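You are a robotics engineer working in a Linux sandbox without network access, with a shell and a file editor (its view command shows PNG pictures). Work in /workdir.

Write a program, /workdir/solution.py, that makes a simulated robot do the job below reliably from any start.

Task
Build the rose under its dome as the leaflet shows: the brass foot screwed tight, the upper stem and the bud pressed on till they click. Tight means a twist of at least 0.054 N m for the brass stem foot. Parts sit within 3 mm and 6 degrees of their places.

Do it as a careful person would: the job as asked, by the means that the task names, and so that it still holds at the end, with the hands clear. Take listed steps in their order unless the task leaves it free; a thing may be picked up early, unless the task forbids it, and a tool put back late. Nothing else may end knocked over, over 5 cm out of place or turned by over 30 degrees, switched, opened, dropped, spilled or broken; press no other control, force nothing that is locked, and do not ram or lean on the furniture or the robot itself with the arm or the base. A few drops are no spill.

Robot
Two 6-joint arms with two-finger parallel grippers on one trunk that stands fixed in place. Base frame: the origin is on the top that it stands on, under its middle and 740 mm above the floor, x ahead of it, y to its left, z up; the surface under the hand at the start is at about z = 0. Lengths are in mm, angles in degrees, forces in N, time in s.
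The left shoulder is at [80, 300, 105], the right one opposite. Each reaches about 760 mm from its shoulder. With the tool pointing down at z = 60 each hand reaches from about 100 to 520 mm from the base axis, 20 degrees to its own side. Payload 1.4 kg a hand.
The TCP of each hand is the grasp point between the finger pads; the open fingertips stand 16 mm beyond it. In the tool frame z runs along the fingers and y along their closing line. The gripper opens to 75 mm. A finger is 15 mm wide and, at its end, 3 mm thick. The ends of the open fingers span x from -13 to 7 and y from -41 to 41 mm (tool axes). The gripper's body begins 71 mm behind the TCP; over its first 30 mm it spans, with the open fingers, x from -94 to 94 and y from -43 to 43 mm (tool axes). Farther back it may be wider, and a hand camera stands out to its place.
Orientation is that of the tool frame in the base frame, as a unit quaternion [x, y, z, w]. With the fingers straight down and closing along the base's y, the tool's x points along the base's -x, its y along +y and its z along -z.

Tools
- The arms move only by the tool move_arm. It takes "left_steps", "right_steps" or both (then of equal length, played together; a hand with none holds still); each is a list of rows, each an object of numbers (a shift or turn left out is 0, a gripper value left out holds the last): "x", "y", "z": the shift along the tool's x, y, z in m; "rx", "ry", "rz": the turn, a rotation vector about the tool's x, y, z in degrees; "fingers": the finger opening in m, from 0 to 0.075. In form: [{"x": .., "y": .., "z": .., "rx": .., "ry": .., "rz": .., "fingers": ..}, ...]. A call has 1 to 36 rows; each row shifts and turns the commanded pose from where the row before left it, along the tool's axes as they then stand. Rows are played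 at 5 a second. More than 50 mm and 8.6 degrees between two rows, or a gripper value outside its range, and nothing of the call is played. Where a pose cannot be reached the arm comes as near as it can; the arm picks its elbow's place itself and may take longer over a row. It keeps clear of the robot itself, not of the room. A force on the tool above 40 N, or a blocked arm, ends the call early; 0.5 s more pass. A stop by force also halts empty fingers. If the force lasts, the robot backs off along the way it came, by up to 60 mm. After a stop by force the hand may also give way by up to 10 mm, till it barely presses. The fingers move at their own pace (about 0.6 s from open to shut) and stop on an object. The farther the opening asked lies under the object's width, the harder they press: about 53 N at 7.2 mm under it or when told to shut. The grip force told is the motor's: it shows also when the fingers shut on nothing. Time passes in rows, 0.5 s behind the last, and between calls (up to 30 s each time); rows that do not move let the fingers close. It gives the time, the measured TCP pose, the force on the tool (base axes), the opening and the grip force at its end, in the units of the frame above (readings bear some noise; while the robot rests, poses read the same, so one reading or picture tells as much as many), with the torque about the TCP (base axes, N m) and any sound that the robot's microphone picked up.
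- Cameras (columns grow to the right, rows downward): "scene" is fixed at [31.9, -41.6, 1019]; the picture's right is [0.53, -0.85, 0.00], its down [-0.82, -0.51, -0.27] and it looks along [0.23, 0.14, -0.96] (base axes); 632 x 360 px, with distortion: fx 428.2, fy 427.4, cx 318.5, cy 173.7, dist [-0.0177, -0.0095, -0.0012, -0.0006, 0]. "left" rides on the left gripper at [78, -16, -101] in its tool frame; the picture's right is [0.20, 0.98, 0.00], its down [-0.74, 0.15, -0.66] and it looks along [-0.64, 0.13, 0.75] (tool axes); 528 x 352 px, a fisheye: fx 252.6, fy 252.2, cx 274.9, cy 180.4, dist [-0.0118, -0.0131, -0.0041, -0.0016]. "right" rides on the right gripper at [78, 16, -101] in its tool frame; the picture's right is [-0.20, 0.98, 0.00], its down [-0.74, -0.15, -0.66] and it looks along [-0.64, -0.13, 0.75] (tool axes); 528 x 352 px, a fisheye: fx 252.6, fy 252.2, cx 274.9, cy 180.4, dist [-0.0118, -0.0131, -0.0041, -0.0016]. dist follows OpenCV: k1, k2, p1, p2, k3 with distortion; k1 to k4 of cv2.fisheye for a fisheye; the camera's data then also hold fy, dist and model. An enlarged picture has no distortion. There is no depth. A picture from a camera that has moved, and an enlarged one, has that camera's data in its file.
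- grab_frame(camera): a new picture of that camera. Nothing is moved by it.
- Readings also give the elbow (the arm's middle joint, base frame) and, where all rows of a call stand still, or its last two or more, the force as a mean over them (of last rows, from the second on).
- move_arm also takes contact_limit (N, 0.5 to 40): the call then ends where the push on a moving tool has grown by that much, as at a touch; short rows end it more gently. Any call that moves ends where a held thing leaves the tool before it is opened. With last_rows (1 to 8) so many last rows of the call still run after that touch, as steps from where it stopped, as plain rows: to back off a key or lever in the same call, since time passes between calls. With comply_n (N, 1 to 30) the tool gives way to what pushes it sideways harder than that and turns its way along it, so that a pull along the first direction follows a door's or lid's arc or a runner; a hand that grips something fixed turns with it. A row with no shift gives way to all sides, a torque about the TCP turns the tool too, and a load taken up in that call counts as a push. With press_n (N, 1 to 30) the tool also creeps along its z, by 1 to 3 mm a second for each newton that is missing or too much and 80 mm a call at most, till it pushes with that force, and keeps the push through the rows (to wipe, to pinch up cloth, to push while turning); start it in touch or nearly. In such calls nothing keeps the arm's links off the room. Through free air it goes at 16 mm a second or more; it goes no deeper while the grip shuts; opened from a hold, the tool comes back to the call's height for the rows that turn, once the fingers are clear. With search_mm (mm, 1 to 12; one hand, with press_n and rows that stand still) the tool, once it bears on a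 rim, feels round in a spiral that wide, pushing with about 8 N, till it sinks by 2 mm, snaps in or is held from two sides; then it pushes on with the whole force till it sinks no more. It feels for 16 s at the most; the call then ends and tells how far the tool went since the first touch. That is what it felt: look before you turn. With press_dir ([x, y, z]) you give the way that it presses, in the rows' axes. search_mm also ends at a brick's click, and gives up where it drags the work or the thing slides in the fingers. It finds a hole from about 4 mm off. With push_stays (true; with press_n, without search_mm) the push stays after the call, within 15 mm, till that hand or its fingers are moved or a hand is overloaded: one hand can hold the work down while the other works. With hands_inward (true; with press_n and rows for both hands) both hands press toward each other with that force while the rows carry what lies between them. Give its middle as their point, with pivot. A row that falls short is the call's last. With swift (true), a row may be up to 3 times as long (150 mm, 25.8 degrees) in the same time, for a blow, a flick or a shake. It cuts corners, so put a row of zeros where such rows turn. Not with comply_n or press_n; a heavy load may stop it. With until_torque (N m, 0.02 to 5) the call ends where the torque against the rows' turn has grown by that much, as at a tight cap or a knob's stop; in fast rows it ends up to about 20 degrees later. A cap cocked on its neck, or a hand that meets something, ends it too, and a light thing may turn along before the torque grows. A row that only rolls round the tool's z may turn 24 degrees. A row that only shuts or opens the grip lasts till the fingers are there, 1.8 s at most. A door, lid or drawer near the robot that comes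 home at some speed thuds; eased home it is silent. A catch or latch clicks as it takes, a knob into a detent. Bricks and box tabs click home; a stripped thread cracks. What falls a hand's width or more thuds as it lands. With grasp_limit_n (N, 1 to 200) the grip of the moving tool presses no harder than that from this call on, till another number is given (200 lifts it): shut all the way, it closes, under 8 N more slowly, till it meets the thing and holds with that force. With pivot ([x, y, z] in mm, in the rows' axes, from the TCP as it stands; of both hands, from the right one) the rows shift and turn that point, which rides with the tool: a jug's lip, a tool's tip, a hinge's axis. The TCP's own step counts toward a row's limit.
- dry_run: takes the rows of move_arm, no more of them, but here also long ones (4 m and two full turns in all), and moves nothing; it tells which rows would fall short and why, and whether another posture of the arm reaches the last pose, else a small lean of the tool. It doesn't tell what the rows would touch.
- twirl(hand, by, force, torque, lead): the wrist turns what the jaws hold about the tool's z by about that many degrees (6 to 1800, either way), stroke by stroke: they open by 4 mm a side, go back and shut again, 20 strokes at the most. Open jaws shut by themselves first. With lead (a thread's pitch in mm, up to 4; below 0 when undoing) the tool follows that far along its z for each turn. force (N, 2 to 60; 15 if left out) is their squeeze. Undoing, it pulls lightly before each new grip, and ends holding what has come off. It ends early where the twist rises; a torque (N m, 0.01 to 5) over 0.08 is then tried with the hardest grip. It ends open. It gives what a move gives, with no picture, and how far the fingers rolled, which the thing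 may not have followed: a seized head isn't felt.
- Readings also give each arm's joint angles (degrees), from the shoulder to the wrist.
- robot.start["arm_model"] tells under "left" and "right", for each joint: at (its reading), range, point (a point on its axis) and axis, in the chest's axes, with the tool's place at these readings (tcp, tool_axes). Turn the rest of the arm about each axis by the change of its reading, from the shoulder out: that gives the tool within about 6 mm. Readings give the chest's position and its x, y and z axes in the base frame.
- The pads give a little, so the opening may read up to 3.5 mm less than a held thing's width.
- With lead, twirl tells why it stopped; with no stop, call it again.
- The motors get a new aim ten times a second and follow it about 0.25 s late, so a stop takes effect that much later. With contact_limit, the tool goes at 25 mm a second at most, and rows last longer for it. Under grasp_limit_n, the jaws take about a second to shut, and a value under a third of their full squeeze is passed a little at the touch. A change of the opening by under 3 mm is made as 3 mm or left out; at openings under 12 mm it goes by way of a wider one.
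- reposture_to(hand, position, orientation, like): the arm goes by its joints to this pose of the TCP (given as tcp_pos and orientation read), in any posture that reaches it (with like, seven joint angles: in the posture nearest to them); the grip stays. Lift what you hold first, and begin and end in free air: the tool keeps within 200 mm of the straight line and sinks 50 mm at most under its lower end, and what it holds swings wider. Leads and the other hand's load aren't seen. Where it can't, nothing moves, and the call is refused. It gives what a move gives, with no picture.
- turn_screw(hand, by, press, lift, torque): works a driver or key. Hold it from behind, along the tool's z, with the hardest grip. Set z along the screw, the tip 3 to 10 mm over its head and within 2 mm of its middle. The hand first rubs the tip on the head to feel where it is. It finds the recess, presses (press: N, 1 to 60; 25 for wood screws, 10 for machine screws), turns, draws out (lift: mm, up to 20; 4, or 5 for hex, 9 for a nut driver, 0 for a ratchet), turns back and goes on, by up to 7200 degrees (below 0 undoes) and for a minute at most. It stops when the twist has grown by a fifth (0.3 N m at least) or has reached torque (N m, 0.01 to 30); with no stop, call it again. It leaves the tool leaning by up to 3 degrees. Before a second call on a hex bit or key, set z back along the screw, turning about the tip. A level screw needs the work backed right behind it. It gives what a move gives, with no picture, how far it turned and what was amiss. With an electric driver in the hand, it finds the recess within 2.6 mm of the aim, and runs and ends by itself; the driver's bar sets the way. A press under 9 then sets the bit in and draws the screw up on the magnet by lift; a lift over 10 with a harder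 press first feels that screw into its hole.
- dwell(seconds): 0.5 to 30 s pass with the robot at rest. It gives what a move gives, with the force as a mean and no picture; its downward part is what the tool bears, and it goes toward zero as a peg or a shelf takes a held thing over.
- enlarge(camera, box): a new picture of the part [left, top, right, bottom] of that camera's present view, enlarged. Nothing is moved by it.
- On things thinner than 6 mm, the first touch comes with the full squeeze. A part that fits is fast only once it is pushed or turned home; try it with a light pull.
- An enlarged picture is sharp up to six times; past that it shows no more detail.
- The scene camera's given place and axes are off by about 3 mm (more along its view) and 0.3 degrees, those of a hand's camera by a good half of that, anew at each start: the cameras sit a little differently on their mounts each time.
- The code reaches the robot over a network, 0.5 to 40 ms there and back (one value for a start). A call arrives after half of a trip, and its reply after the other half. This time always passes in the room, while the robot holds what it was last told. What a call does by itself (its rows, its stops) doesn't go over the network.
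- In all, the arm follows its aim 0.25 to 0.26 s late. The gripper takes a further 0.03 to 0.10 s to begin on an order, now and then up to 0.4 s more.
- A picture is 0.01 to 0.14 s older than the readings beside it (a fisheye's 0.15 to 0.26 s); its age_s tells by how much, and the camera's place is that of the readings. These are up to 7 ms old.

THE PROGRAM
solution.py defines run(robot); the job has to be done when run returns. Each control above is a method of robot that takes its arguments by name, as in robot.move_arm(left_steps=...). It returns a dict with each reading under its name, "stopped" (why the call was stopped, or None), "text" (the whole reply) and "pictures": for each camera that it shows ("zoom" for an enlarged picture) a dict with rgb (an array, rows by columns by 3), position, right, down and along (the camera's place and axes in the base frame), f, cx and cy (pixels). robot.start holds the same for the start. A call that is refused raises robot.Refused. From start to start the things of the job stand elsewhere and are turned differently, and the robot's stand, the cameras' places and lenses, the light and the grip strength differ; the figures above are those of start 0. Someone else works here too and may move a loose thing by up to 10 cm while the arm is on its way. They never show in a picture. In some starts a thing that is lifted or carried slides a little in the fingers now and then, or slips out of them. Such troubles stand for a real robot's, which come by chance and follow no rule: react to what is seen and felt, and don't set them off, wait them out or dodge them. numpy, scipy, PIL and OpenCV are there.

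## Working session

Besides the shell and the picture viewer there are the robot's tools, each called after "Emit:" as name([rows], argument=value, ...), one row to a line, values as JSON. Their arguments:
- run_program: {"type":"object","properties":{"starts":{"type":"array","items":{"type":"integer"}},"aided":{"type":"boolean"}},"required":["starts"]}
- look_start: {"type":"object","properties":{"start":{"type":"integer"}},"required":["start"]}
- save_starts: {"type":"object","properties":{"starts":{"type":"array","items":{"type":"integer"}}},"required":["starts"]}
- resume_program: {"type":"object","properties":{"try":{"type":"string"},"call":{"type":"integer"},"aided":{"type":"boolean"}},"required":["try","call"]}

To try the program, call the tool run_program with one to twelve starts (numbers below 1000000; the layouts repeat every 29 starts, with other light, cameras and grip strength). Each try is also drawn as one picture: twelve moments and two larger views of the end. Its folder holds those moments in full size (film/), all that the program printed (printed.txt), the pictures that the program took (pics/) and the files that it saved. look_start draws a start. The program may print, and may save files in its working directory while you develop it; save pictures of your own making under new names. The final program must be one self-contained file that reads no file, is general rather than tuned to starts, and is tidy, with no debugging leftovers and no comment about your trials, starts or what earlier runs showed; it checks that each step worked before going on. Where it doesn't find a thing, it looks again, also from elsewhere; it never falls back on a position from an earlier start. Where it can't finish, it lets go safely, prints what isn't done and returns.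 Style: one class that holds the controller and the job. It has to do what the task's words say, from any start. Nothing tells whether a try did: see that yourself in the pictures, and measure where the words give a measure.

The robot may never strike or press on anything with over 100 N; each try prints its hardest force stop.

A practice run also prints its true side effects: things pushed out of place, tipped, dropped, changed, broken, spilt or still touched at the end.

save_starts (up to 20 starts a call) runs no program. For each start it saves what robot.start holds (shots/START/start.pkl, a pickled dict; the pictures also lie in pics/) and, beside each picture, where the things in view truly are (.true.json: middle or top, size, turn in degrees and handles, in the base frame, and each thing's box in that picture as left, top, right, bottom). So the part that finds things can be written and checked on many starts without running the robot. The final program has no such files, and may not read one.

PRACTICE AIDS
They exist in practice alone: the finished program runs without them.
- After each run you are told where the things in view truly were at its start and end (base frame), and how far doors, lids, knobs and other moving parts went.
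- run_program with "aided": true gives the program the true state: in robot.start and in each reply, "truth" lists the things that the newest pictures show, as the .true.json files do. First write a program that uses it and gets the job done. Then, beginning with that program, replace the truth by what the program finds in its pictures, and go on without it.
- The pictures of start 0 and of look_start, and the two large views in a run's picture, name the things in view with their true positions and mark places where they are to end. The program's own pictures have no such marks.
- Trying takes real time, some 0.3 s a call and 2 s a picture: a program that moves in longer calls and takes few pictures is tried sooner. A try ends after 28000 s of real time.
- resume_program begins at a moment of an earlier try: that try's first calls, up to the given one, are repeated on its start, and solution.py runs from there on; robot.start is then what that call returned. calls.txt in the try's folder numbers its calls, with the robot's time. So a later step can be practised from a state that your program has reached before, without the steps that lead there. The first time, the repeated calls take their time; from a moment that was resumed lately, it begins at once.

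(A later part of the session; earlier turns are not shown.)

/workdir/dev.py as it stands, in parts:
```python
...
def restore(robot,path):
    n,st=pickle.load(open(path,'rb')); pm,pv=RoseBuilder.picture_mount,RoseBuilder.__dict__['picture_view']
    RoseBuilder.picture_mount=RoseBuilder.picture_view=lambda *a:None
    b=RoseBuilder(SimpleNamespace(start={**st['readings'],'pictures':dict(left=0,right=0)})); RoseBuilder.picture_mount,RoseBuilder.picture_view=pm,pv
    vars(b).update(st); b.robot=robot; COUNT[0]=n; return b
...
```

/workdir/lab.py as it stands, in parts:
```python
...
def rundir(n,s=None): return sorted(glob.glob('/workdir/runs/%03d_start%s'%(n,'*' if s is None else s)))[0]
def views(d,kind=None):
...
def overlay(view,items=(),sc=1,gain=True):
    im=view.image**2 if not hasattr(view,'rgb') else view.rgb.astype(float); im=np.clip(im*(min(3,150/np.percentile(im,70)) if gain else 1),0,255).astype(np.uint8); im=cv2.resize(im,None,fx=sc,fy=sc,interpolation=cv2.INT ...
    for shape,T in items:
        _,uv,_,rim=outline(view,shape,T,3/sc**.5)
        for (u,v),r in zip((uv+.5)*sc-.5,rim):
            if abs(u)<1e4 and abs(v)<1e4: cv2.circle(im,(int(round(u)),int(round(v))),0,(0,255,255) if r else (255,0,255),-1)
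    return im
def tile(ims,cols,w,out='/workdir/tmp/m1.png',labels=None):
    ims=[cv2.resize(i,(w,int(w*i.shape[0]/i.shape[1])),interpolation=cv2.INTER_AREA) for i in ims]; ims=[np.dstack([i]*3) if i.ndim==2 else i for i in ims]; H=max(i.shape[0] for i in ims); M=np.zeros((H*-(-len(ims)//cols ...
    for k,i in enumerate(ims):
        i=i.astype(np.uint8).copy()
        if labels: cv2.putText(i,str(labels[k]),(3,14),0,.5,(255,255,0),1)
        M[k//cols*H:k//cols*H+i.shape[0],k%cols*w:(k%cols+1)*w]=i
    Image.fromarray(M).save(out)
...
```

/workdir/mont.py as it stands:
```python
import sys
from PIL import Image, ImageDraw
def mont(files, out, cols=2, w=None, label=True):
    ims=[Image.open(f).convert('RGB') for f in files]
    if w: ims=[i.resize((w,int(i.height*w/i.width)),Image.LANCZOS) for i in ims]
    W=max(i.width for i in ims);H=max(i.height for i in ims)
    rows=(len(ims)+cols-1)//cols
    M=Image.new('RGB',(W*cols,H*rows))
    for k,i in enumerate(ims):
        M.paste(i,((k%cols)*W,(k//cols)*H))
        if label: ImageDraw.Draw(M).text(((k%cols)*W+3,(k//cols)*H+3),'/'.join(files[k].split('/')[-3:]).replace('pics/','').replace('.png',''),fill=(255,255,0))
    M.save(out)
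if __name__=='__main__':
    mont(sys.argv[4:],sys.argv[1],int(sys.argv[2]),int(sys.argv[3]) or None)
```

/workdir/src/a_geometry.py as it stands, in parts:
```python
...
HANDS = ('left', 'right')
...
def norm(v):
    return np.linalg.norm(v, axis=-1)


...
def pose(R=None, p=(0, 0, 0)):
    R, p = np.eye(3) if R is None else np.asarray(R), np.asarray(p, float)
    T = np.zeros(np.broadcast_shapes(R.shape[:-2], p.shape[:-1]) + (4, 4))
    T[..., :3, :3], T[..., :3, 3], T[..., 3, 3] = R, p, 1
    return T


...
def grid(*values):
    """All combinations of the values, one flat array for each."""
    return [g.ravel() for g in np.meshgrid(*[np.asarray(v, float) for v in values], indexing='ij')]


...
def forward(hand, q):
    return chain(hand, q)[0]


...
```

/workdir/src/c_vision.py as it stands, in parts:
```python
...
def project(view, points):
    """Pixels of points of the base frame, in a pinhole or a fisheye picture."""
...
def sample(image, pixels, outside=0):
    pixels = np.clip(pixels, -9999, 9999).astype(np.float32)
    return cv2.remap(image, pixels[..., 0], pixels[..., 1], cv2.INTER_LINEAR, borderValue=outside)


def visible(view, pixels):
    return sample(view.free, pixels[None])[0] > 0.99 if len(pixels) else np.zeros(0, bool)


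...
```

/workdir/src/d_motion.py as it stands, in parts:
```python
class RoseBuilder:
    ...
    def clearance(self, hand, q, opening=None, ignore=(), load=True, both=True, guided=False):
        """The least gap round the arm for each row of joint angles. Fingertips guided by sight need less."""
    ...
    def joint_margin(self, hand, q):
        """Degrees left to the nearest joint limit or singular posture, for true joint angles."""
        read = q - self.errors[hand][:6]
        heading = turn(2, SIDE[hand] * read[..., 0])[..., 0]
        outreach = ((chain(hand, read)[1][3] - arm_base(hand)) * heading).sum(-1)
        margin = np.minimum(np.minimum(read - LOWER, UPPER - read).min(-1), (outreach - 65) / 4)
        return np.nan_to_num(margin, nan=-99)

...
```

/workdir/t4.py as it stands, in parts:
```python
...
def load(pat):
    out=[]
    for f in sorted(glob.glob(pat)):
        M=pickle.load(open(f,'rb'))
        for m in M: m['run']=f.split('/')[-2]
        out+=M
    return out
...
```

```bash
cd /workdir; for f in x1.py x5.py x6.py x7.py x8.py xl.py x9.py x10.py off.py; do echo "#### $f"; cat $f; done; ls shots; ls shots/0 shots/0/pics; ls runs
```

```text
#### x1.py
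def run(robot):
    b=RoseBuilder(robot); b.spot=0; b.truth={NAMES.get(t['name'],t['name']):t for t in robot.start['truth']}
    try:
        for h in HANDS: b.retract(h)
        for h in HANDS:
            b.things['plinth']=b.find_plinth(h); b.calibrate()
            b.study_plinth(h,4,(260,380))
            b.lookout(h,0); b.take(h)
        b.note(b.things['plinth'][:3,3], b.truth['plinth']['centre'],level=0)
        tt=b.true_things(); tt.pop('plinth')
        for n,T in tt.items():
            b.things[n]=T if T is not None else pose(None,np.array(b.truth[n]['centre'])-[0,0,28])
        b.explored=True
        for h in HANDS:
            b.study_plinth(h,5,(160,230)); b.lookout(h,0)
        b.note(b.things['plinth'][:3,3], b.truth['plinth']['centre'],level=0)
        b.checkpoint('cal')
    except Exception: traceback.print_exc(file=sys.stdout)
#### x5.py
SPINS=np.arange(-180,180,7.5)
def best(b,h,name,T,tilt,lifts,spins=SPINS,**o):
    G=grasp_pose(name,tilt,spins); s=b.rate(h,T@G,lifts,opening=PARTS[name].grip[3],load=None,**o)
    q=solve_joints(h,T@G); k=np.nanargmax(s-.03*abs(q[:,5])); print(name,h,'spin',spins[k],'score',s[k],q[k]); return G[k]
def run(robot):
    b=restore(robot,'/workdir/runs/013_start9/cp_cal.pk'); h='left'
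    try:
        n='moss'; G=best(b,h,n,b.things[n],0,(0,30),ignore=[n]); b.pick(h,n,G)
        S=b.seat(n)@best(b,h,n,b.seat(n),0,(0,40)); b.go_to(h,b.tool_for(h,b.seat(n,36),S)); b.align(h,S,28)
        for k in range(14):
            if b.step_down(h,S,3)<1: break
        b.let_go(h,70); b.built.append(n); b.measure_plinth(h); b.lookout(h,0,30); b.checkpoint('moss')
    except Exception: traceback.print_exc(file=sys.stdout)
#### x6.py
def upright_frame(T): return pose(turn(2,heading_of(T[:3,2]))@turn(1,tilt_of(T)),T[:3,3])
def run(robot):
    b=restore(robot,'/workdir/runs/020_start9/cp_moss.pk'); n='foot'
    try:
        Tf,Ts=pickle.load(open('/workdir/tmp/lying.pk','rb')); b.things['foot']=upright_frame(Tf); b.things['stem']=upright_frame(Ts)
        p=b.plan_standing(n) 
        p=b.plan_turning(n)
        if robot: b.move_part(n,p); b.measure(p.hand,n); b.checkpoint('turned')
        else: b.things[n]=p.target
        p=b.plan_standing(n)
        if robot: b.move_part(n,p); b.things[n]=pose(None,p.target[:3,3]*[1,1,0]+9*UP); b.measure(p.hand,n); b.checkpoint('stood')
    except Exception: traceback.print_exc(file=sys.stdout)
#### x7.py
def run(robot):
    b=restore(robot,'/workdir/runs/021_start9/cp_stood.pk'); n='foot'
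    try:
        b.things[n]=pose(None,b.things[n][:3,3])
        p=b.plan_mounting(n); h=p.hand
        b.pick(h,n,p.grasp); b.go_to(h,b.tool_for(h,b.seat(n,24),p.tool)); b.align(h,p.tool,14); b.checkpoint('over')
        last=99
        for k in range(9):
            z=b.step_down(h,p.tool,2)
        b.measure_plinth(h,[b.measure_load(h,.5)]); print(b.offset(h),b.joints(h)); b.checkpoint('onstud')
    except Exception: traceback.print_exc(file=sys.stdout)
#### x8.py
def tr(b,*ns): return ' '.join('%s %s yaw %s tilt %s'%(n,b.truth[n]['centre'],b.truth[n]['yaw'],b.truth[n]['tilt']) for n in ns)
def run(robot):
    b=restore(robot,'/workdir/runs/022_start9/cp_onstud.pk'); n='foot'; h='left'
    try:
        spins=np.arange(-180,180,10.); s=b.rate(h,b.seat(n,2)@grasp_pose(n,0,spins),(0,),opening=30,load=None,ignore=[n,'moss','plinth']); print(spins[s>8])
        now=heading_of(-b.tool(h)[:3,0]); print('now',now); lo,hi=spins[s>8].min(),spins[s>8].max(); z=4.
        for k in range(13):
            T=b.circle(h,now,lo,z,0,push=3,sink=(now-lo)/360)
            lag=b.aim[h]-b.links(h)-b.biased[h]
            b.note('stroke',now-lo,'miss',b.tool(h)[:3,3]-T[:3,3],'lag',lag,'M',b.readings[h+'_moment'],'F',b.readings[h+'_ft_force'],level=0)
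            G=b.held[h][1]; b.things[n]=b.tool(h)@G; b.held[h]=None; b.relax(h); b.grip(h,30)
            b.circle(h,lo,hi,z,0,stride=7); now=hi
            b.measure_plinth(h); b.things[n]=b.seat(n,z); b.measure(h,n,3); z=(inverse(b.seat(n))@b.things[n])[2,3]
            b.note('   z',(inverse(b.seat(n))@b.things[n])[:3,3],tr(b,'foot','plinth'),level=0)
            b.settle(h,b.seat(n,z)@grasp_pose(n,0,hi)); w=b.grip(h,0,12); b.held[h]=n,inverse(b.tool(h))@b.things.pop(n)
            b.checkpoint('s%d'%k)
    except Exception: traceback.print_exc(file=sys.stdout)
#### xl.py
def lower(b,h,spun,till=.8,stop=9):
        z=b.offset(h)[2]; st=0
        for k in range(26):
            a=np.radians(137.5*st); aside=(st>1)*min(.3*st,1.2)*np.array([np.cos(a),np.sin(a)])
            last,z=z,b.step_down(h,spun,min(2.5,z-till+1),push=min(st,2),aside=aside)
            if z<till or st>=stop: break
            st=0 if last-z>.7 else st+1
#### x9.py
def lower(b,h,spun,till=.8,stop=9):
        z=b.offset(h)[2]; st=0
        for k in range(26):
            a=np.radians(137.5*st); aside=(st>1)*min(.3*st,1.2)*np.array([np.cos(a),np.sin(a)])
            last,z=z,b.step_down(h,spun,min(2.5,z-till+1),push=min(st,2),aside=aside)
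            if z<till or st>=stop: break
            st=0 if last-z>.7 else st+1
def watch(b,h,o):
    n,G=b.held[h]; T=b.tool(h)@G; v=b.take(o,apply(T,[0,0,70]),115)
    f=locate(v,PARTS[n],[T],covariance(6,4,2),10); b.show(v,[(PARTS[n],f.pose)],'dome %.2f'%f.quality); b.held[h]=n,inverse(b.tool(h))@f.pose
    b.measure_plinth(o); print('watch %.2f'%f.quality,f.pose[:3,3]-T[:3,3],'offset',b.offset(h),f.pose[:3,2],tr(b,n))
def run(robot):
    b=restore(robot,'/workdir/runs/036_start9/cp_bud.pk')
    try:
        n='dome'; PARTS[n].entry=150; p=b.plan_mounting(n); h=p.hand; o=HANDS[h=='left']
        if not robot: return
        b.lookout('left',0,30)
        b.pick(h,n,p.grasp); print(b.readings[h+'_ft_force'],tr(b,n)); b.checkpoint('domeheld')
        b.go_to(h,b.tool_for(h,b.seat(n,165),p.tool))
        b.look_at(o,apply(b.seat(n),[0,0,110]),(260,330),(10,40)); b.checkpoint('over')
        for z in (160,160,100,50,20,12):
            watch(b,h,o); goal=b.tool_for(h,b.seat(n,z),p.tool); b.slide(h,goal,4); b.settle(h,goal,b.held[h][1][:3,3],(1.2,1.2,.3,1,1,.1)); print('  at',b.offset(h))
        watch(b,h,o); lower(b,h,p.tool,0,3); watch(b,h,o)
        b.let_go(h,44); b.take(o); print(tr(b,n,'plinth'))
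    except Exception: traceback.print_exc(file=sys.stdout)
#### x10.py
def run(robot):
    b=restore(robot,'/workdir/runs/027_start9/cp_leaf.pk'); h='left'
    try:
        b.slide(h,pose(turn(1,-20)@DOWNWARD,[300,200,220]),20,learn=False); a=b.aim[h].copy()
        for key,val,n in (('y',.00014,5),('y',.00006,5),('y',.00004,5),('rz',.14,3),('rz',.04,5),('rz',.014,8),('rz',.004,16)):
            b.anchor(h,a); b.call('move_arm',left_steps=[{key:.002 if key=='y' else 1}]*6+[{}]*2); T=forward(h,b.read[h])
            for k in range(n): r=b.call('move_arm',left_steps=[{key:val}]*36)
            D=inverse(T)@forward(h,b.read[h]); print(key,val,'expected',val*36*n,D[:3,3],rotvec(D[:3,:3]))
    except Exception: traceback.print_exc(file=sys.stdout)
#### off.py
# run an experiment's planning offline (no robot)
import sys; exec(open('/workdir/lab.py').read()); exec(open(sys.argv[1]).read()); t=time.time(); run(None); print('time',time.time()-t)
0
1
10
11
12
13
14
2
3
4
5
6
7
8
9
shots/0:
pics
start.pkl

shots/0/pics:
000_left.json
000_left.png
000_left.true.json
000_right.json
000_right.png
000_right.true.json
000_scene.json
000_scene.png
000_scene.true.json
002_start0
003_start0
004_start0
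005_start0
006_start0
007_start4
008_start4
008_start9
009_start0
010_start0
011_start0
012_start0
013_start0
013_start9
014_start9
015_start9
016_start9
017_start9
018_start9
019_start9
020_start9
021_start9
022_start9
023_start9
024_start9
025_start9
026_start9
027_start9
028_start9
029_start9
030_start9
031_start9
032_start9
033_start9
034_start9
035_start9
036_start9
037_start9
```

View /workdir/start0/pics/000_scene.png

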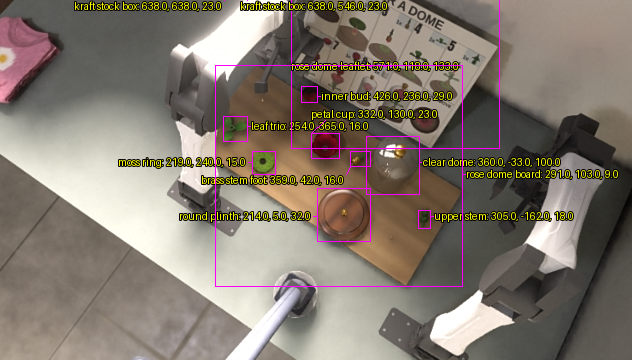

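```bash
cd /workdir; python mont.py tmp/m1.png 4 480 $(for s in 0 1 2 3 4 5 6 7 8 9 10 11 12 13 14; do echo shots/$s/pics/000_scene.png; done); python - <<'E'
import json,numpy as np
for s in range(15):
    c=json.load(open(f'/workdir/shots/{s}/pics/000_scene.json')); print(s,np.round(c['position']),np.round(c['along'],2),round(c['f']),c.get('dist'),c.get('model'))
print(open('/workdir/shots/0/pics/000_scene.true.json').read()[:1500])
E
```

```text
0 [  32.  -42. 1019.] [ 0.23  0.14 -0.96] 428 [-0.0177, -0.0095, -0.0012, -0.0006, 0] radial
1 [-86.  17. 994.] [ 0.37 -0.06 -0.93] 442 [-0.0177, -0.0095, -0.0012, -0.0006, 0] radial
2 [-304. 1541.  645.] [ 0.33 -0.89 -0.32] 493 [-0.0177, -0.0095, -0.0012, -0.0006, 0] radial
3 [-162. 1091.  437.] [ 0.34 -0.91 -0.26] 493 [-0.0177, -0.0095, -0.0012, -0.0006, 0] radial
4 [  65.  -92. 1034.] [ 0.18  0.06 -0.98] 420 [-0.0177, -0.0095, -0.0012, -0.0006, 0] radial
5 [-1018.  1475.   939.] [ 0.62 -0.7  -0.35] 493 [-0.0177, -0.0095, -0.0012, -0.0006, 0] radial
6 [  87.  -72. 1002.] [ 0.11  0.1  -0.99] 331 [-0.0177, -0.0095, -0.0012, -0.0006, 0] radial
7 [  58.  -55. 1029.] [ 0.19 -0.01 -0.98] 395 [-0.0177, -0.0095, -0.0012, -0.0006, 0] radial
8 [ -1. 794. 347.] [ 0.31 -0.91 -0.26] 493 [-0.0177, -0.0095, -0.0012, -0.0006, 0] radial
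9 [-264.  618.  446.] [ 0.67 -0.65 -0.36] 466 [-0.0177, -0.0095, -0.0012, -0.0006, 0] radial
10 [ 10. 924. 405.] [ 0.29 -0.89 -0.36] 493 [-0.0177, -0.0095, -0.0012, -0.0006, 0] radial
11 [-156. 1050.  488.] [ 0.41 -0.86 -0.3 ] 493 [-0.0177, -0.0095, -0.0012, -0.0006, 0] radial
12 [  16. -156.  985.] [ 0.21  0.14 -0.97] 361 [-0.0177, -0.0095, -0.0012, -0.0006, 0] radial
13 [-725. 1794.  636.] [ 0.46 -0.86 -0.21] 493 [-0.0177, -0.0095, -0.0012, -0.0006, 0] radial
14 [-312. -507.  470.] [ 0.69  0.64 -0.35] 493 [-0.0177, -0.0095, -0.0012, -0.0006, 0] radial
{"time_s": 0.0, "things": [{"name": "round plinth", "centre": [214.0, 5.0, 32.0], "size": [126.0, 126.0, 45.0], "yaw": -9.0, "tilt": 0, "foot_top_z": [9.0, 54.0], "box": [317, 188, 370, 241]}, {"name": "moss ring", "centre": [219.0, 240.0, 15.0], "size": [57.0, 57.0, 12.0], "yaw": -91.0, "tilt": 0, "foot_top_z": [9.0, 21.0], "box": [252, 151, 275, 174]}, {"name": "leaf trio", "centre": [254.0, 365.0, 16.0], "size": [64.0, 70.0, 14.0], "yaw": 70.0, "tilt": 0, "foot_top_z": [9.0, 23.0], "box": [223, 116, 247, 141]}, {"name": "petal cup", "centre": [332.0, 130.0, 23.0], "size": [58.0, 56.0, 27.0], "yaw": -9.0, "tilt": 0, "foot_top_z": [9.0, 36.0], "box": [311, 133, 339, 158]}, {"name": "clear dome", "centre": [360.0, -33.0, 100.0], "size": [105.0, 105.0, 181.0], "yaw": -91.0, "tilt": 0, "foot_top_z": [9.0, 190.0], "box": [366, 136, 419, 194]}, {"name": "brass stem foot", "centre": [359.0, 42.0, 16.0], "size": [19.0, 19.0, 56.0], "yaw": -19.0, "tilt": 99, "foot_top_z": [3.0, 30.0], "box": [350, 151, 370, 166]}, {"name": "upper stem", "centre": [305.0, -162.0, 18.0], "size": [17.0, 17.0, 44.0], "yaw": 19.0, "tilt": 86, "foot_top_z": [8.0, 28.0], "box": [418, 210, 430, 228]}, {"name": "inner bud", "centre": [426.0, 236.0, 29.0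], "size": [37.0, 37.0, 41.0], "yaw": 8.0, "tilt": 0, "foot_top_z": [9.0, 50.0], "box": [301, 86, 317, 102]}, {"name": "rose dome leaflet", "centre": [571.0, 118.0, 133.0], "size": [420.0, 193.0, 265.0], "yaw": -90.0, "tilt": 0, "foot_top_z": [0.0, 265.0], "bo
```

View /workdir/tmp/m1.png

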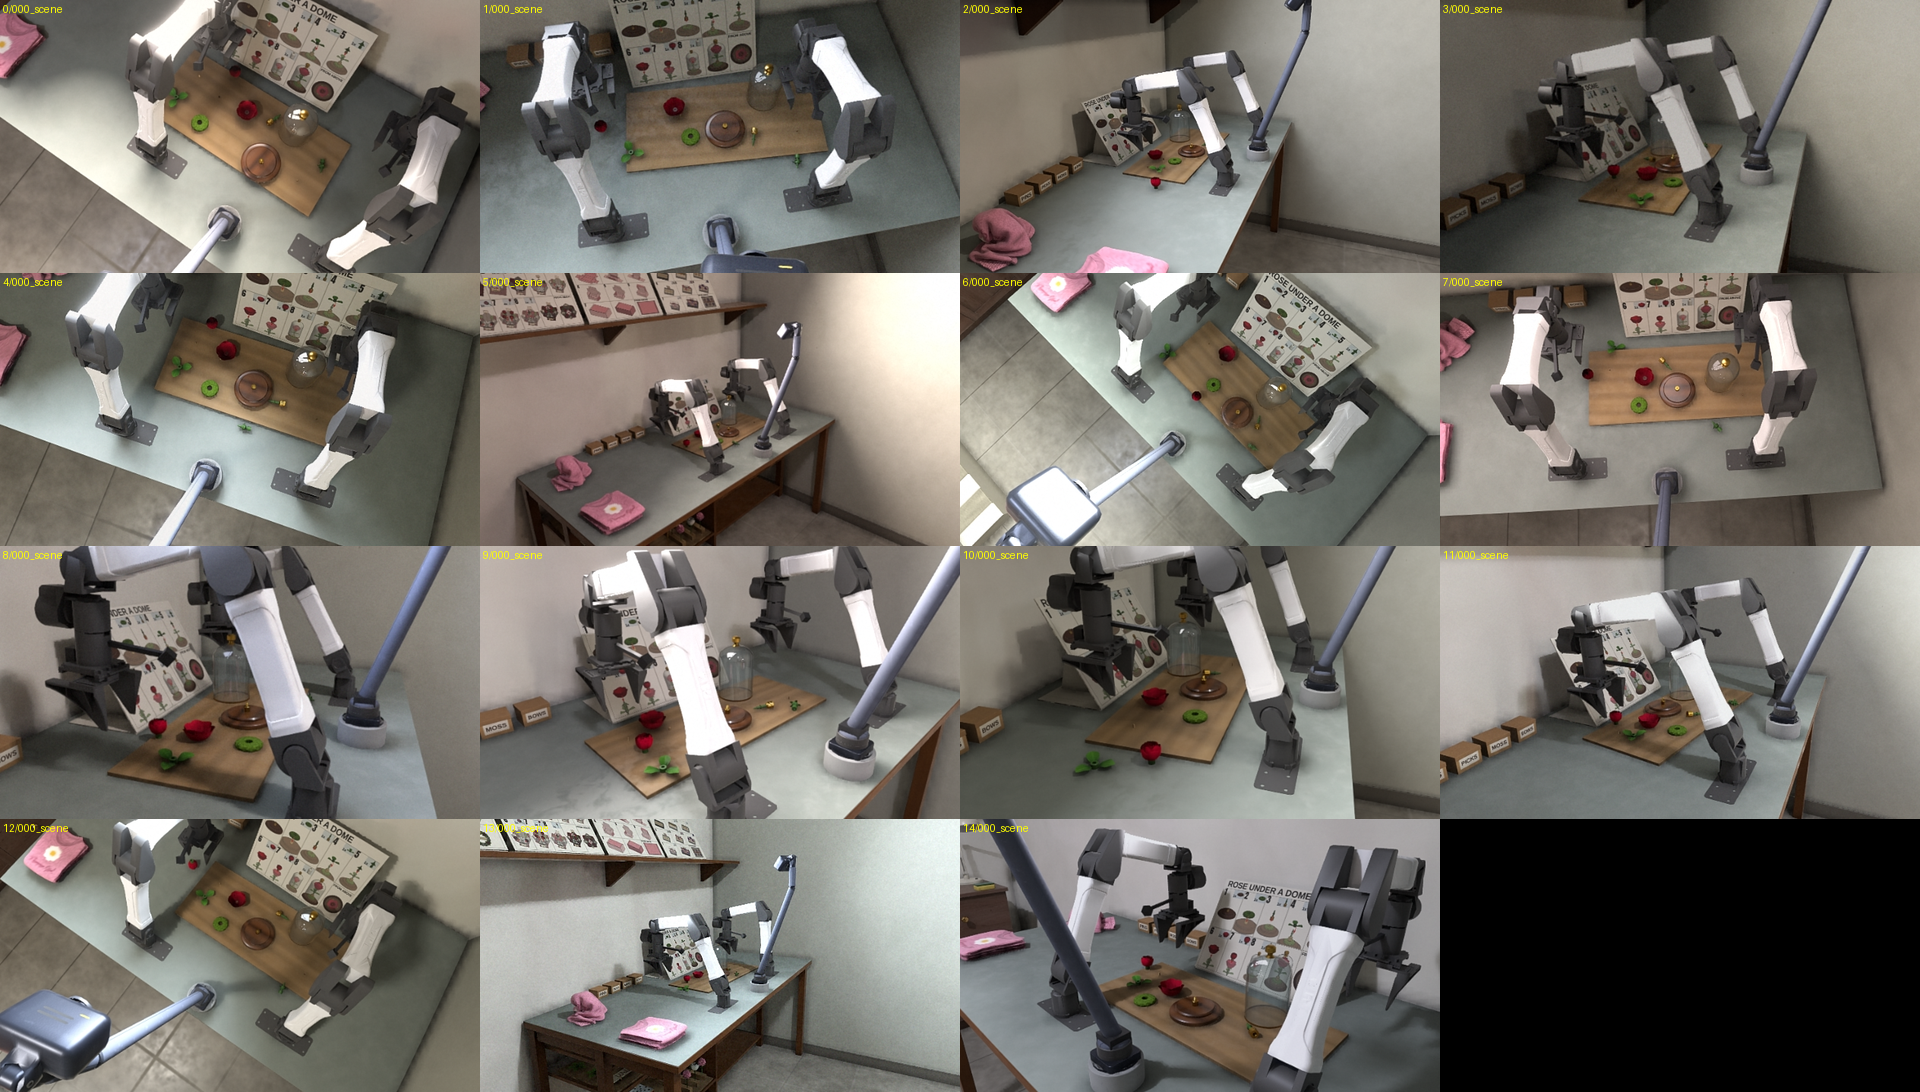

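```bash
cd /workdir; python - <<'E'
import json,glob
N={'round plinth':'plinth','moss ring':'moss','brass stem foot':'foot','leaf trio':'leaf','upper stem':'stem','petal cup':'cup','inner bud':'bud','clear dome':'dome','rose dome board':'board','rose dome leaflet':'leaflet'}
for s in range(15):
    T={}
    for f in glob.glob(f'shots/{s}/pics/*.true.json'):
        for t in json.load(open(f))['things']: T[N.get(t['name'],t['name'])]=t
    print(s,' '.join('%s(%d,%d,z%d%s)'%(n,*T[n]['centre'][:2],T[n]['foot_top_z'][0],(',T%d'%T[n]['tilt'] if T[n]['tilt'] else '')) if n in T else n+'?' for n in N.values()), [ (n,t['centre']) for n,t in T.items() if n not in N.values() and t['centre'][0]<620 and abs(t['centre'][1])<650])
E
grep -h "" runs/037_start9/*.txt | tail -5 | cut -c1-600; ls runs/037_start9
```

```text
0 plinth(214,5,z9) moss(219,240,z9) foot(359,42,z3,T99) leaf(254,365,z9) stem(305,-162,z8,T86) cup(332,130,z9) bud(426,236,z9) dome(360,-33,z9) board(291,103,z0) leaflet(571,118,z0) []
1 plinth(310,-64,z9) moss(302,46,z9) foot(268,-148,z3,T99) leaf(275,237,z9) stem(171,-264,z-5,T86) cup(403,82,z8,T3) bud(377,316,z0) dome(405,-204,z9) board(340,-66,z0) leaflet(610,3,z0) []
2 plinth(290,72,z9) moss(317,198,z9) foot? leaf(342,292,z9) stem? cup(411,194,z9) bud(291,427,z0) dome(413,-80,z9) board(340,55,z0) leaflet(628,102,z0) []
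3 plinth(274,12,z9) moss(221,144,z9) foot(376,-17,z3,T99) leaf(252,292,z9) stem(239,-234,z8,T86) cup(305,141,z9) bud(407,165,z9) dome(365,-128,z9) board(304,14,z0) leaflet(570,0,z0) []
4 plinth(310,-50,z9) moss(265,85,z9) foot(291,-136,z3,T99) leaf(304,196,z9) stem(180,-62,z-4,T86) cup(397,73,z8,T2) bud(474,150,z9) dome(412,-185,z9) board(340,-50,z0) leaflet(597,-123,z0) []
5 plinth(295,-66,z9) moss(263,60,z9) foot(397,-87,z0,T97) leaf(256,160,z9) stem(177,9,z-9,T115) cup(388,85,z9) bud(350,223,z9) dome(402,-194,z9) board(324,-65,z0) leaflet(606,-45,z0) [('wreath board', [475.0, 495.0, -250.0])]
6 plinth(262,-93,z9) moss(279,51,z9) foot(294,-180,z3,T99) leaf(239,285,z-5,T7) stem(206,-233,z8,T86) cup(404,99,z9) bud(196,65,z9) dome(402,-142,z9) board(326,-47,z0) leaflet(602,-44,z0) []
7 plinth(310,-50,z9) moss(265,85,z9) foot(406,-16,z0,T97) leaf(485,159,z-19,T29) stem(177,-176,z-4,T86) cup(361,61,z9) bud(381,254,z9) dome(345,-199,z9) board(340,-50,z0) leaflet(621,-85,z0) []
8 plinth(262,-2,z9) moss(214,132,z9) foot? leaf(331,242,z7,T5) stem(150,-213,z-9,T112) cup(324,135,z9) bud(408,156,z9) dome(357,-149,z9) board(292,-1,z0) leaflet(568,-67,z0) []
9 plinth(310,50,z9) moss(269,157,z9) foot(292,-71,z0,T97) leaf(240,292,z9) stem(234,-138,z5,T86) cup(416,207,z9) bud(334,282,z9) dome(412,-85,z9) board(340,50,z0) leaflet(607,55,z0) []
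10 plinth(295,51,z9) moss(266,206,z9) foot(308,-72,z3,T99) leaf(387,440,z0) stem(240,-197,z8,T86) cup(384,166,z9) bud(290,387,z0) dome(401,-81,z9) board(325,52,z0) leaflet(594,14,z0) []
11 plinth(394,18,z9) moss(278,149,z9) foot(278,16,z3,T99) leaf(383,233,z9) stem(192,-128,z8,T86) cup(369,154,z8,T2) bud(473,179,z9) dome(391,-138,z9) board(336,5,z0) leaflet(620,0,z0) []
12 plinth(305,-32,z9) moss(262,103,z9) foot(417,-76,z0,T97) leaf(314,212,z9) stem(186,-215,z-5,T81) cup(372,102,z9) bud(409,340,z0,T180) dome(405,-169,z9) board(335,-33,z0) leaflet(613,-51,z0) []
13 plinth(319,-140,z9) moss(264,-1,z9) foot(314,-254,z3,T99) leaf(356,182,z-3,T6) stem(221,-175,z8,T86) cup(401,-23,z9) bud(405,91,z9) dome(398,-287,z9) board(331,-140,z0) leaflet(626,-135,z0) [('wreath board', [475.0, 395.0, -250.0])]
14 plinth(260,50,z9) moss(215,185,z9) foot(286,-95,z0,T97) leaf(271,288,z9) stem(274,-175,z5,T86) cup(290,167,z9) bud(357,348,z9) dome(362,-85,z9) board(290,50,z0) leaflet(571,51,z0) []
660  1497   down dome push 1 [ 0.82 -1.58  1.45] ft [-1.1, 0.0, 3.1] w 22.40
661  1500   down dome push 2 [ 1.01 -2.32  1.62] ft [-2.0, -0.7, 2.4] w 22.40
662  1502   down dome push 2 [ 2.1  -1.57  2.15] ft [-0.7, 1.3, 1.1] w 22.40
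watch 0.61 [-1.43 -0.79  0.51] offset [-0.08 -2.07  2.7 ] [ 0. -0.  1.] dome [313.0, 48.0, 115.0] z[24.0, 206.0] yaw -88.0 tilt 0;
dome [313.0, 49.0, 115.0] z[24.0, 205.0] yaw -87.0 tilt 0; plinth [311.0, 49.0, 32.0] z[9.0, 54.0] yaw -91.0 tilt 0;
calls.txt
cp_domeheld.pk
cp_over.pk
dev.log
film
film.png
moves.pk
pics
printed.txt
solution.py
v0585_001_dome.jpg
v0587_002_dome.jpg
v0596_003_held.jpg
v0599_004_dome.jpg
v0600_005_base.jpg
v0610_006_dome.jpg
v0611_007_base.jpg
v0615_008_dome.jpg
v0616_009_base.jpg
v0621_010_dome.jpg
v0622_011_base.jpg
v0632_012_dome.jpg
v0633_013_base.jpg
v0643_014_dome.jpg
v0644_015_base.jpg
v0653_016_dome.jpg
v0654_017_base.jpg
v0663_018_dome.jpg
v0664_019_base.jpg
view0585.pk
view0587.pk
view0596.pk
view0599.pk
view0600.pk
view0610.pk
view0611.pk
view0615.pk
view0616.pk
view0621.pk
view0622.pk
view0632.pk
view0633.pk
view0643.pk
view0644.pk
view0653.pk
view0654.pk
view0663.pk
view0664.pk
view0668.pk
```

```bash
cd /workdir; cat > tmp/a.py <<'E'
exec(open('/workdir/lab.py').read())
vs=views(rundir(13,9),'wide')+views(rundir(13,0),'wide')
ims=[]
for v in vs:
    im=overlay(v); im=(im*np.where(v.free>.99,1,.6)[...,None]).astype(np.uint8); ims.append(im); print(v.hand,v.links,v.opening)
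tile(ims,3,528)
E
python tmp/a.py
```

```text
left [ 45.2  -18.46  87.77  86.42  89.82  -0.08] 30.2
left [  0.28 -17.2   86.92  86.38  85.8    3.31] 30.2
right [ 44.71 -17.88  87.7   86.36  89.44   0.2 ] 30.2
right [ -0.06 -17.93  88.05  86.25  91.12   0.17] 30.2
left [ 44.98 -17.85  87.64  86.8   88.73  -0.4 ] 29.4
```

View /workdir/tmp/m1.png

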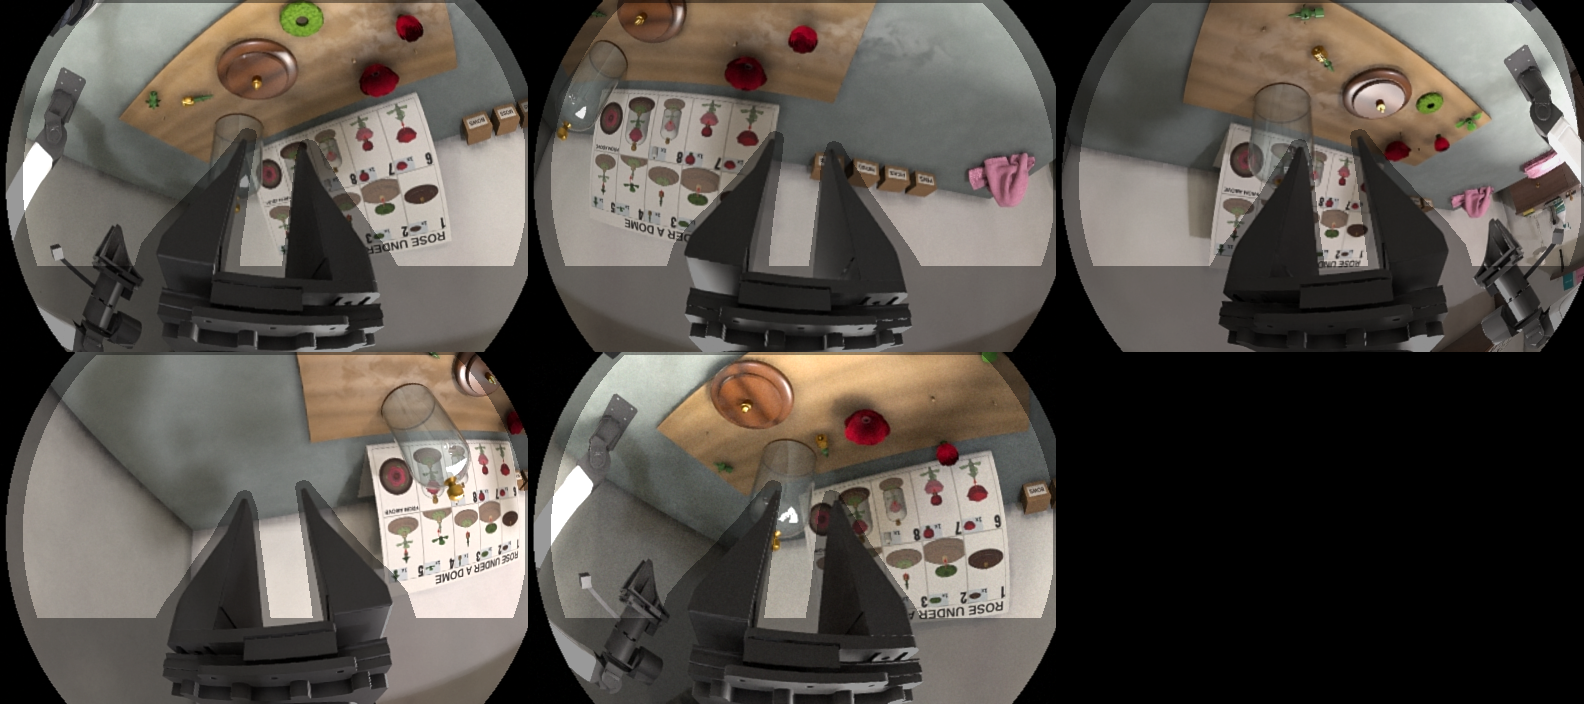

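```bash
cd /workdir; cat > tmp/a.py <<'E'
exec(open('/workdir/lab.py').read())
b=restore(None,rundir(13,9)+'/cp_cal.pk'); b.things={}; b.board=b.leaflet=None; b.explored=False
vs={v.hand:v for v in views(rundir(13,9),'wide')}
x,y=grid(np.arange(120,521,20),np.arange(-360,501,20)); P=np.c_[x,y,0*x+15]
rng=np.random.default_rng(0); C=[];Q=[]
for h in HANDS:
    b.errors[h]*=0
    q=np.round(np.c_[rng.uniform(-30,90,6000),rng.uniform(-45,10,6000),rng.uniform(60,110,6000),np.full(6000,83),rng.uniform(55,125,6000),rng.uniform(-100,100,6000)]/[5,5,5,1,5,10])*[5,5,5,1,5,10]
    ok=(b.joint_margin(h,q)>3)&(b.clearance(h,q,30,both=False)>18); q=q[ok]; print(h,len(q))
    v=vs[h]
    for a in q:
        v.pose=forward(h,a)@b.mount[h]; d=P-v.pose[:3,3]; s=visible(v,project(v,P))*(-d[:,2]/norm(d))/norm(d)*300
        C.append(s); Q.append((h,a))
C=np.array(C); 
def sc(m): return np.sqrt(np.minimum(m,.8)).mean(-1)
ch=[]
for k in range(6):
    cur=C[ch].max(0) if ch else 0*x; ch.append(sc(np.maximum(C,cur)).argmax())
    for _ in range(3):
        for i in range(len(ch)):
            o=[c for j,c in enumerate(ch) if j!=i]; cur=C[o].max(0) if o else 0*x; ch[i]=sc(np.maximum(C,cur)).argmax()
    m=C[ch].max(0); print(k+1,'cover %.2f good %.2f'%((m>0).mean(),(m>.45).mean()),[(Q[c][0],Q[c][1].tolist()) for c in ch])
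E
python tmp/a.py
```

```text
left 2724
right 2816
1 cover 0.87 good 0.44 [('right', [85.0, -25.0, 95.0, 83.0, 125.0, -100.0])]
2 cover 0.99 good 0.75 [('right', [85.0, -25.0, 95.0, 83.0, 125.0, -100.0]), ('left', [55.0, -15.0, 90.0, 83.0, 110.0, -100.0])]
3 cover 0.99 good 0.94 [('right', [85.0, -25.0, 95.0, 83.0, 125.0, -100.0]), ('left', [55.0, -15.0, 90.0, 83.0, 110.0, -100.0]), ('left', [25.0, -10.0, 100.0, 83.0, 125.0, -100.0])]
4 cover 1.00 good 0.98 [('right', [-20.0, -0.0, 75.0, 83.0, 75.0, 90.0]), ('left', [65.0, -5.0, 95.0, 83.0, 125.0, -70.0]), ('left', [15.0, -0.0, 85.0, 83.0, 115.0, -90.0]), ('right', [25.0, -10.0, 95.0, 83.0, 65.0, 90.0])]
5 cover 1.00 good 1.00 [('right', [30.0, -25.0, 100.0, 83.0, 110.0, -90.0]), ('left', [15.0, -5.0, 85.0, 83.0, 85.0, 90.0]), ('left', [15.0, -0.0, 85.0, 83.0, 115.0, -90.0]), ('right', [60.0, 10.0, 70.0, 83.0, 100.0, -70.0]), ('right', [45.0, -0.0, 85.0, 83.0, 110.0, -90.0])]
6 cover 1.00 good 1.00 [('right', [30.0, -25.0, 100.0, 83.0, 110.0, -90.0]), ('left', [15.0, -5.0, 85.0, 83.0, 85.0, 90.0]), ('left', [15.0, -0.0, 85.0, 83.0, 115.0, -90.0]), ('right', [60.0, 10.0, 70.0, 83.0, 100.0, -70.0]), ('right', [45.0, -0.0, 85.0, 83.0, 110.0, -90.0]), ('left', [30.0, -40.0, 110.0, 83.0, 120.0, -90.0])]
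```

```bash
cd /workdir; cat >> tmp/a.py <<'E'
E
cat > tmp/b.py <<'E'
exec(open('/workdir/lab.py').read())
b=restore(None,rundir(13,9)+'/cp_cal.pk'); b.things={}; b.board=b.leaflet=None; b.explored=False
vs={v.hand:v for v in views(rundir(13,9),'wide')}
X,Y=np.meshgrid(np.arange(60,581,5.),np.arange(-520,601,5.)); P=np.dstack([X,Y,0*X+15]); ims=[]
L=np.array([(45,-20,90,83,90,0),(60,-20,90,83,115,-90),(15,-10,85,83,115,-90),(20,-10,85,83,75,90),(0,-20,90,83,90,0)],float)
for h in HANDS:
    b.errors[h]*=0; v=vs[h]; print(b.clearance(h,L,30,both=False),b.joint_margin(h,L)); print(forward(h,L)[:,:3,3])
    for a in L:
        v.pose=forward(h,a)@b.mount[h]; d=P-v.pose[:3,3]; s=(sample(v.free,project(v,P))>.99)*(-d[...,2]/norm(d))/norm(d)*300
        im=np.clip(s*200,0,255).astype(np.uint8); cv2.rectangle(im,(16,44),(88,194),255,1); ims.append(im.T[::-1,::-1].copy())
tile(ims,5,340)
E
python tmp/b.py
```

```text
[41.65 70.09 64.79 57.34 41.65] [5. 5. 5. 5. 5.]
[[208.03 151.97 259.08]
 [271.92 153.27 309.51]
 [351.76 335.87 295.15]
 [292.87 124.21 279.27]
 [269.35 300.   259.08]]
[41.65 70.09 64.79 57.34 41.65] [5. 5. 5. 5. 5.]
[[ 208.03 -151.97  259.08]
 [ 271.92 -153.27  309.51]
 [ 351.76 -335.87  295.15]
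 [ 292.87 -124.21  279.27]
 [ 269.35 -300.    259.08]]
```

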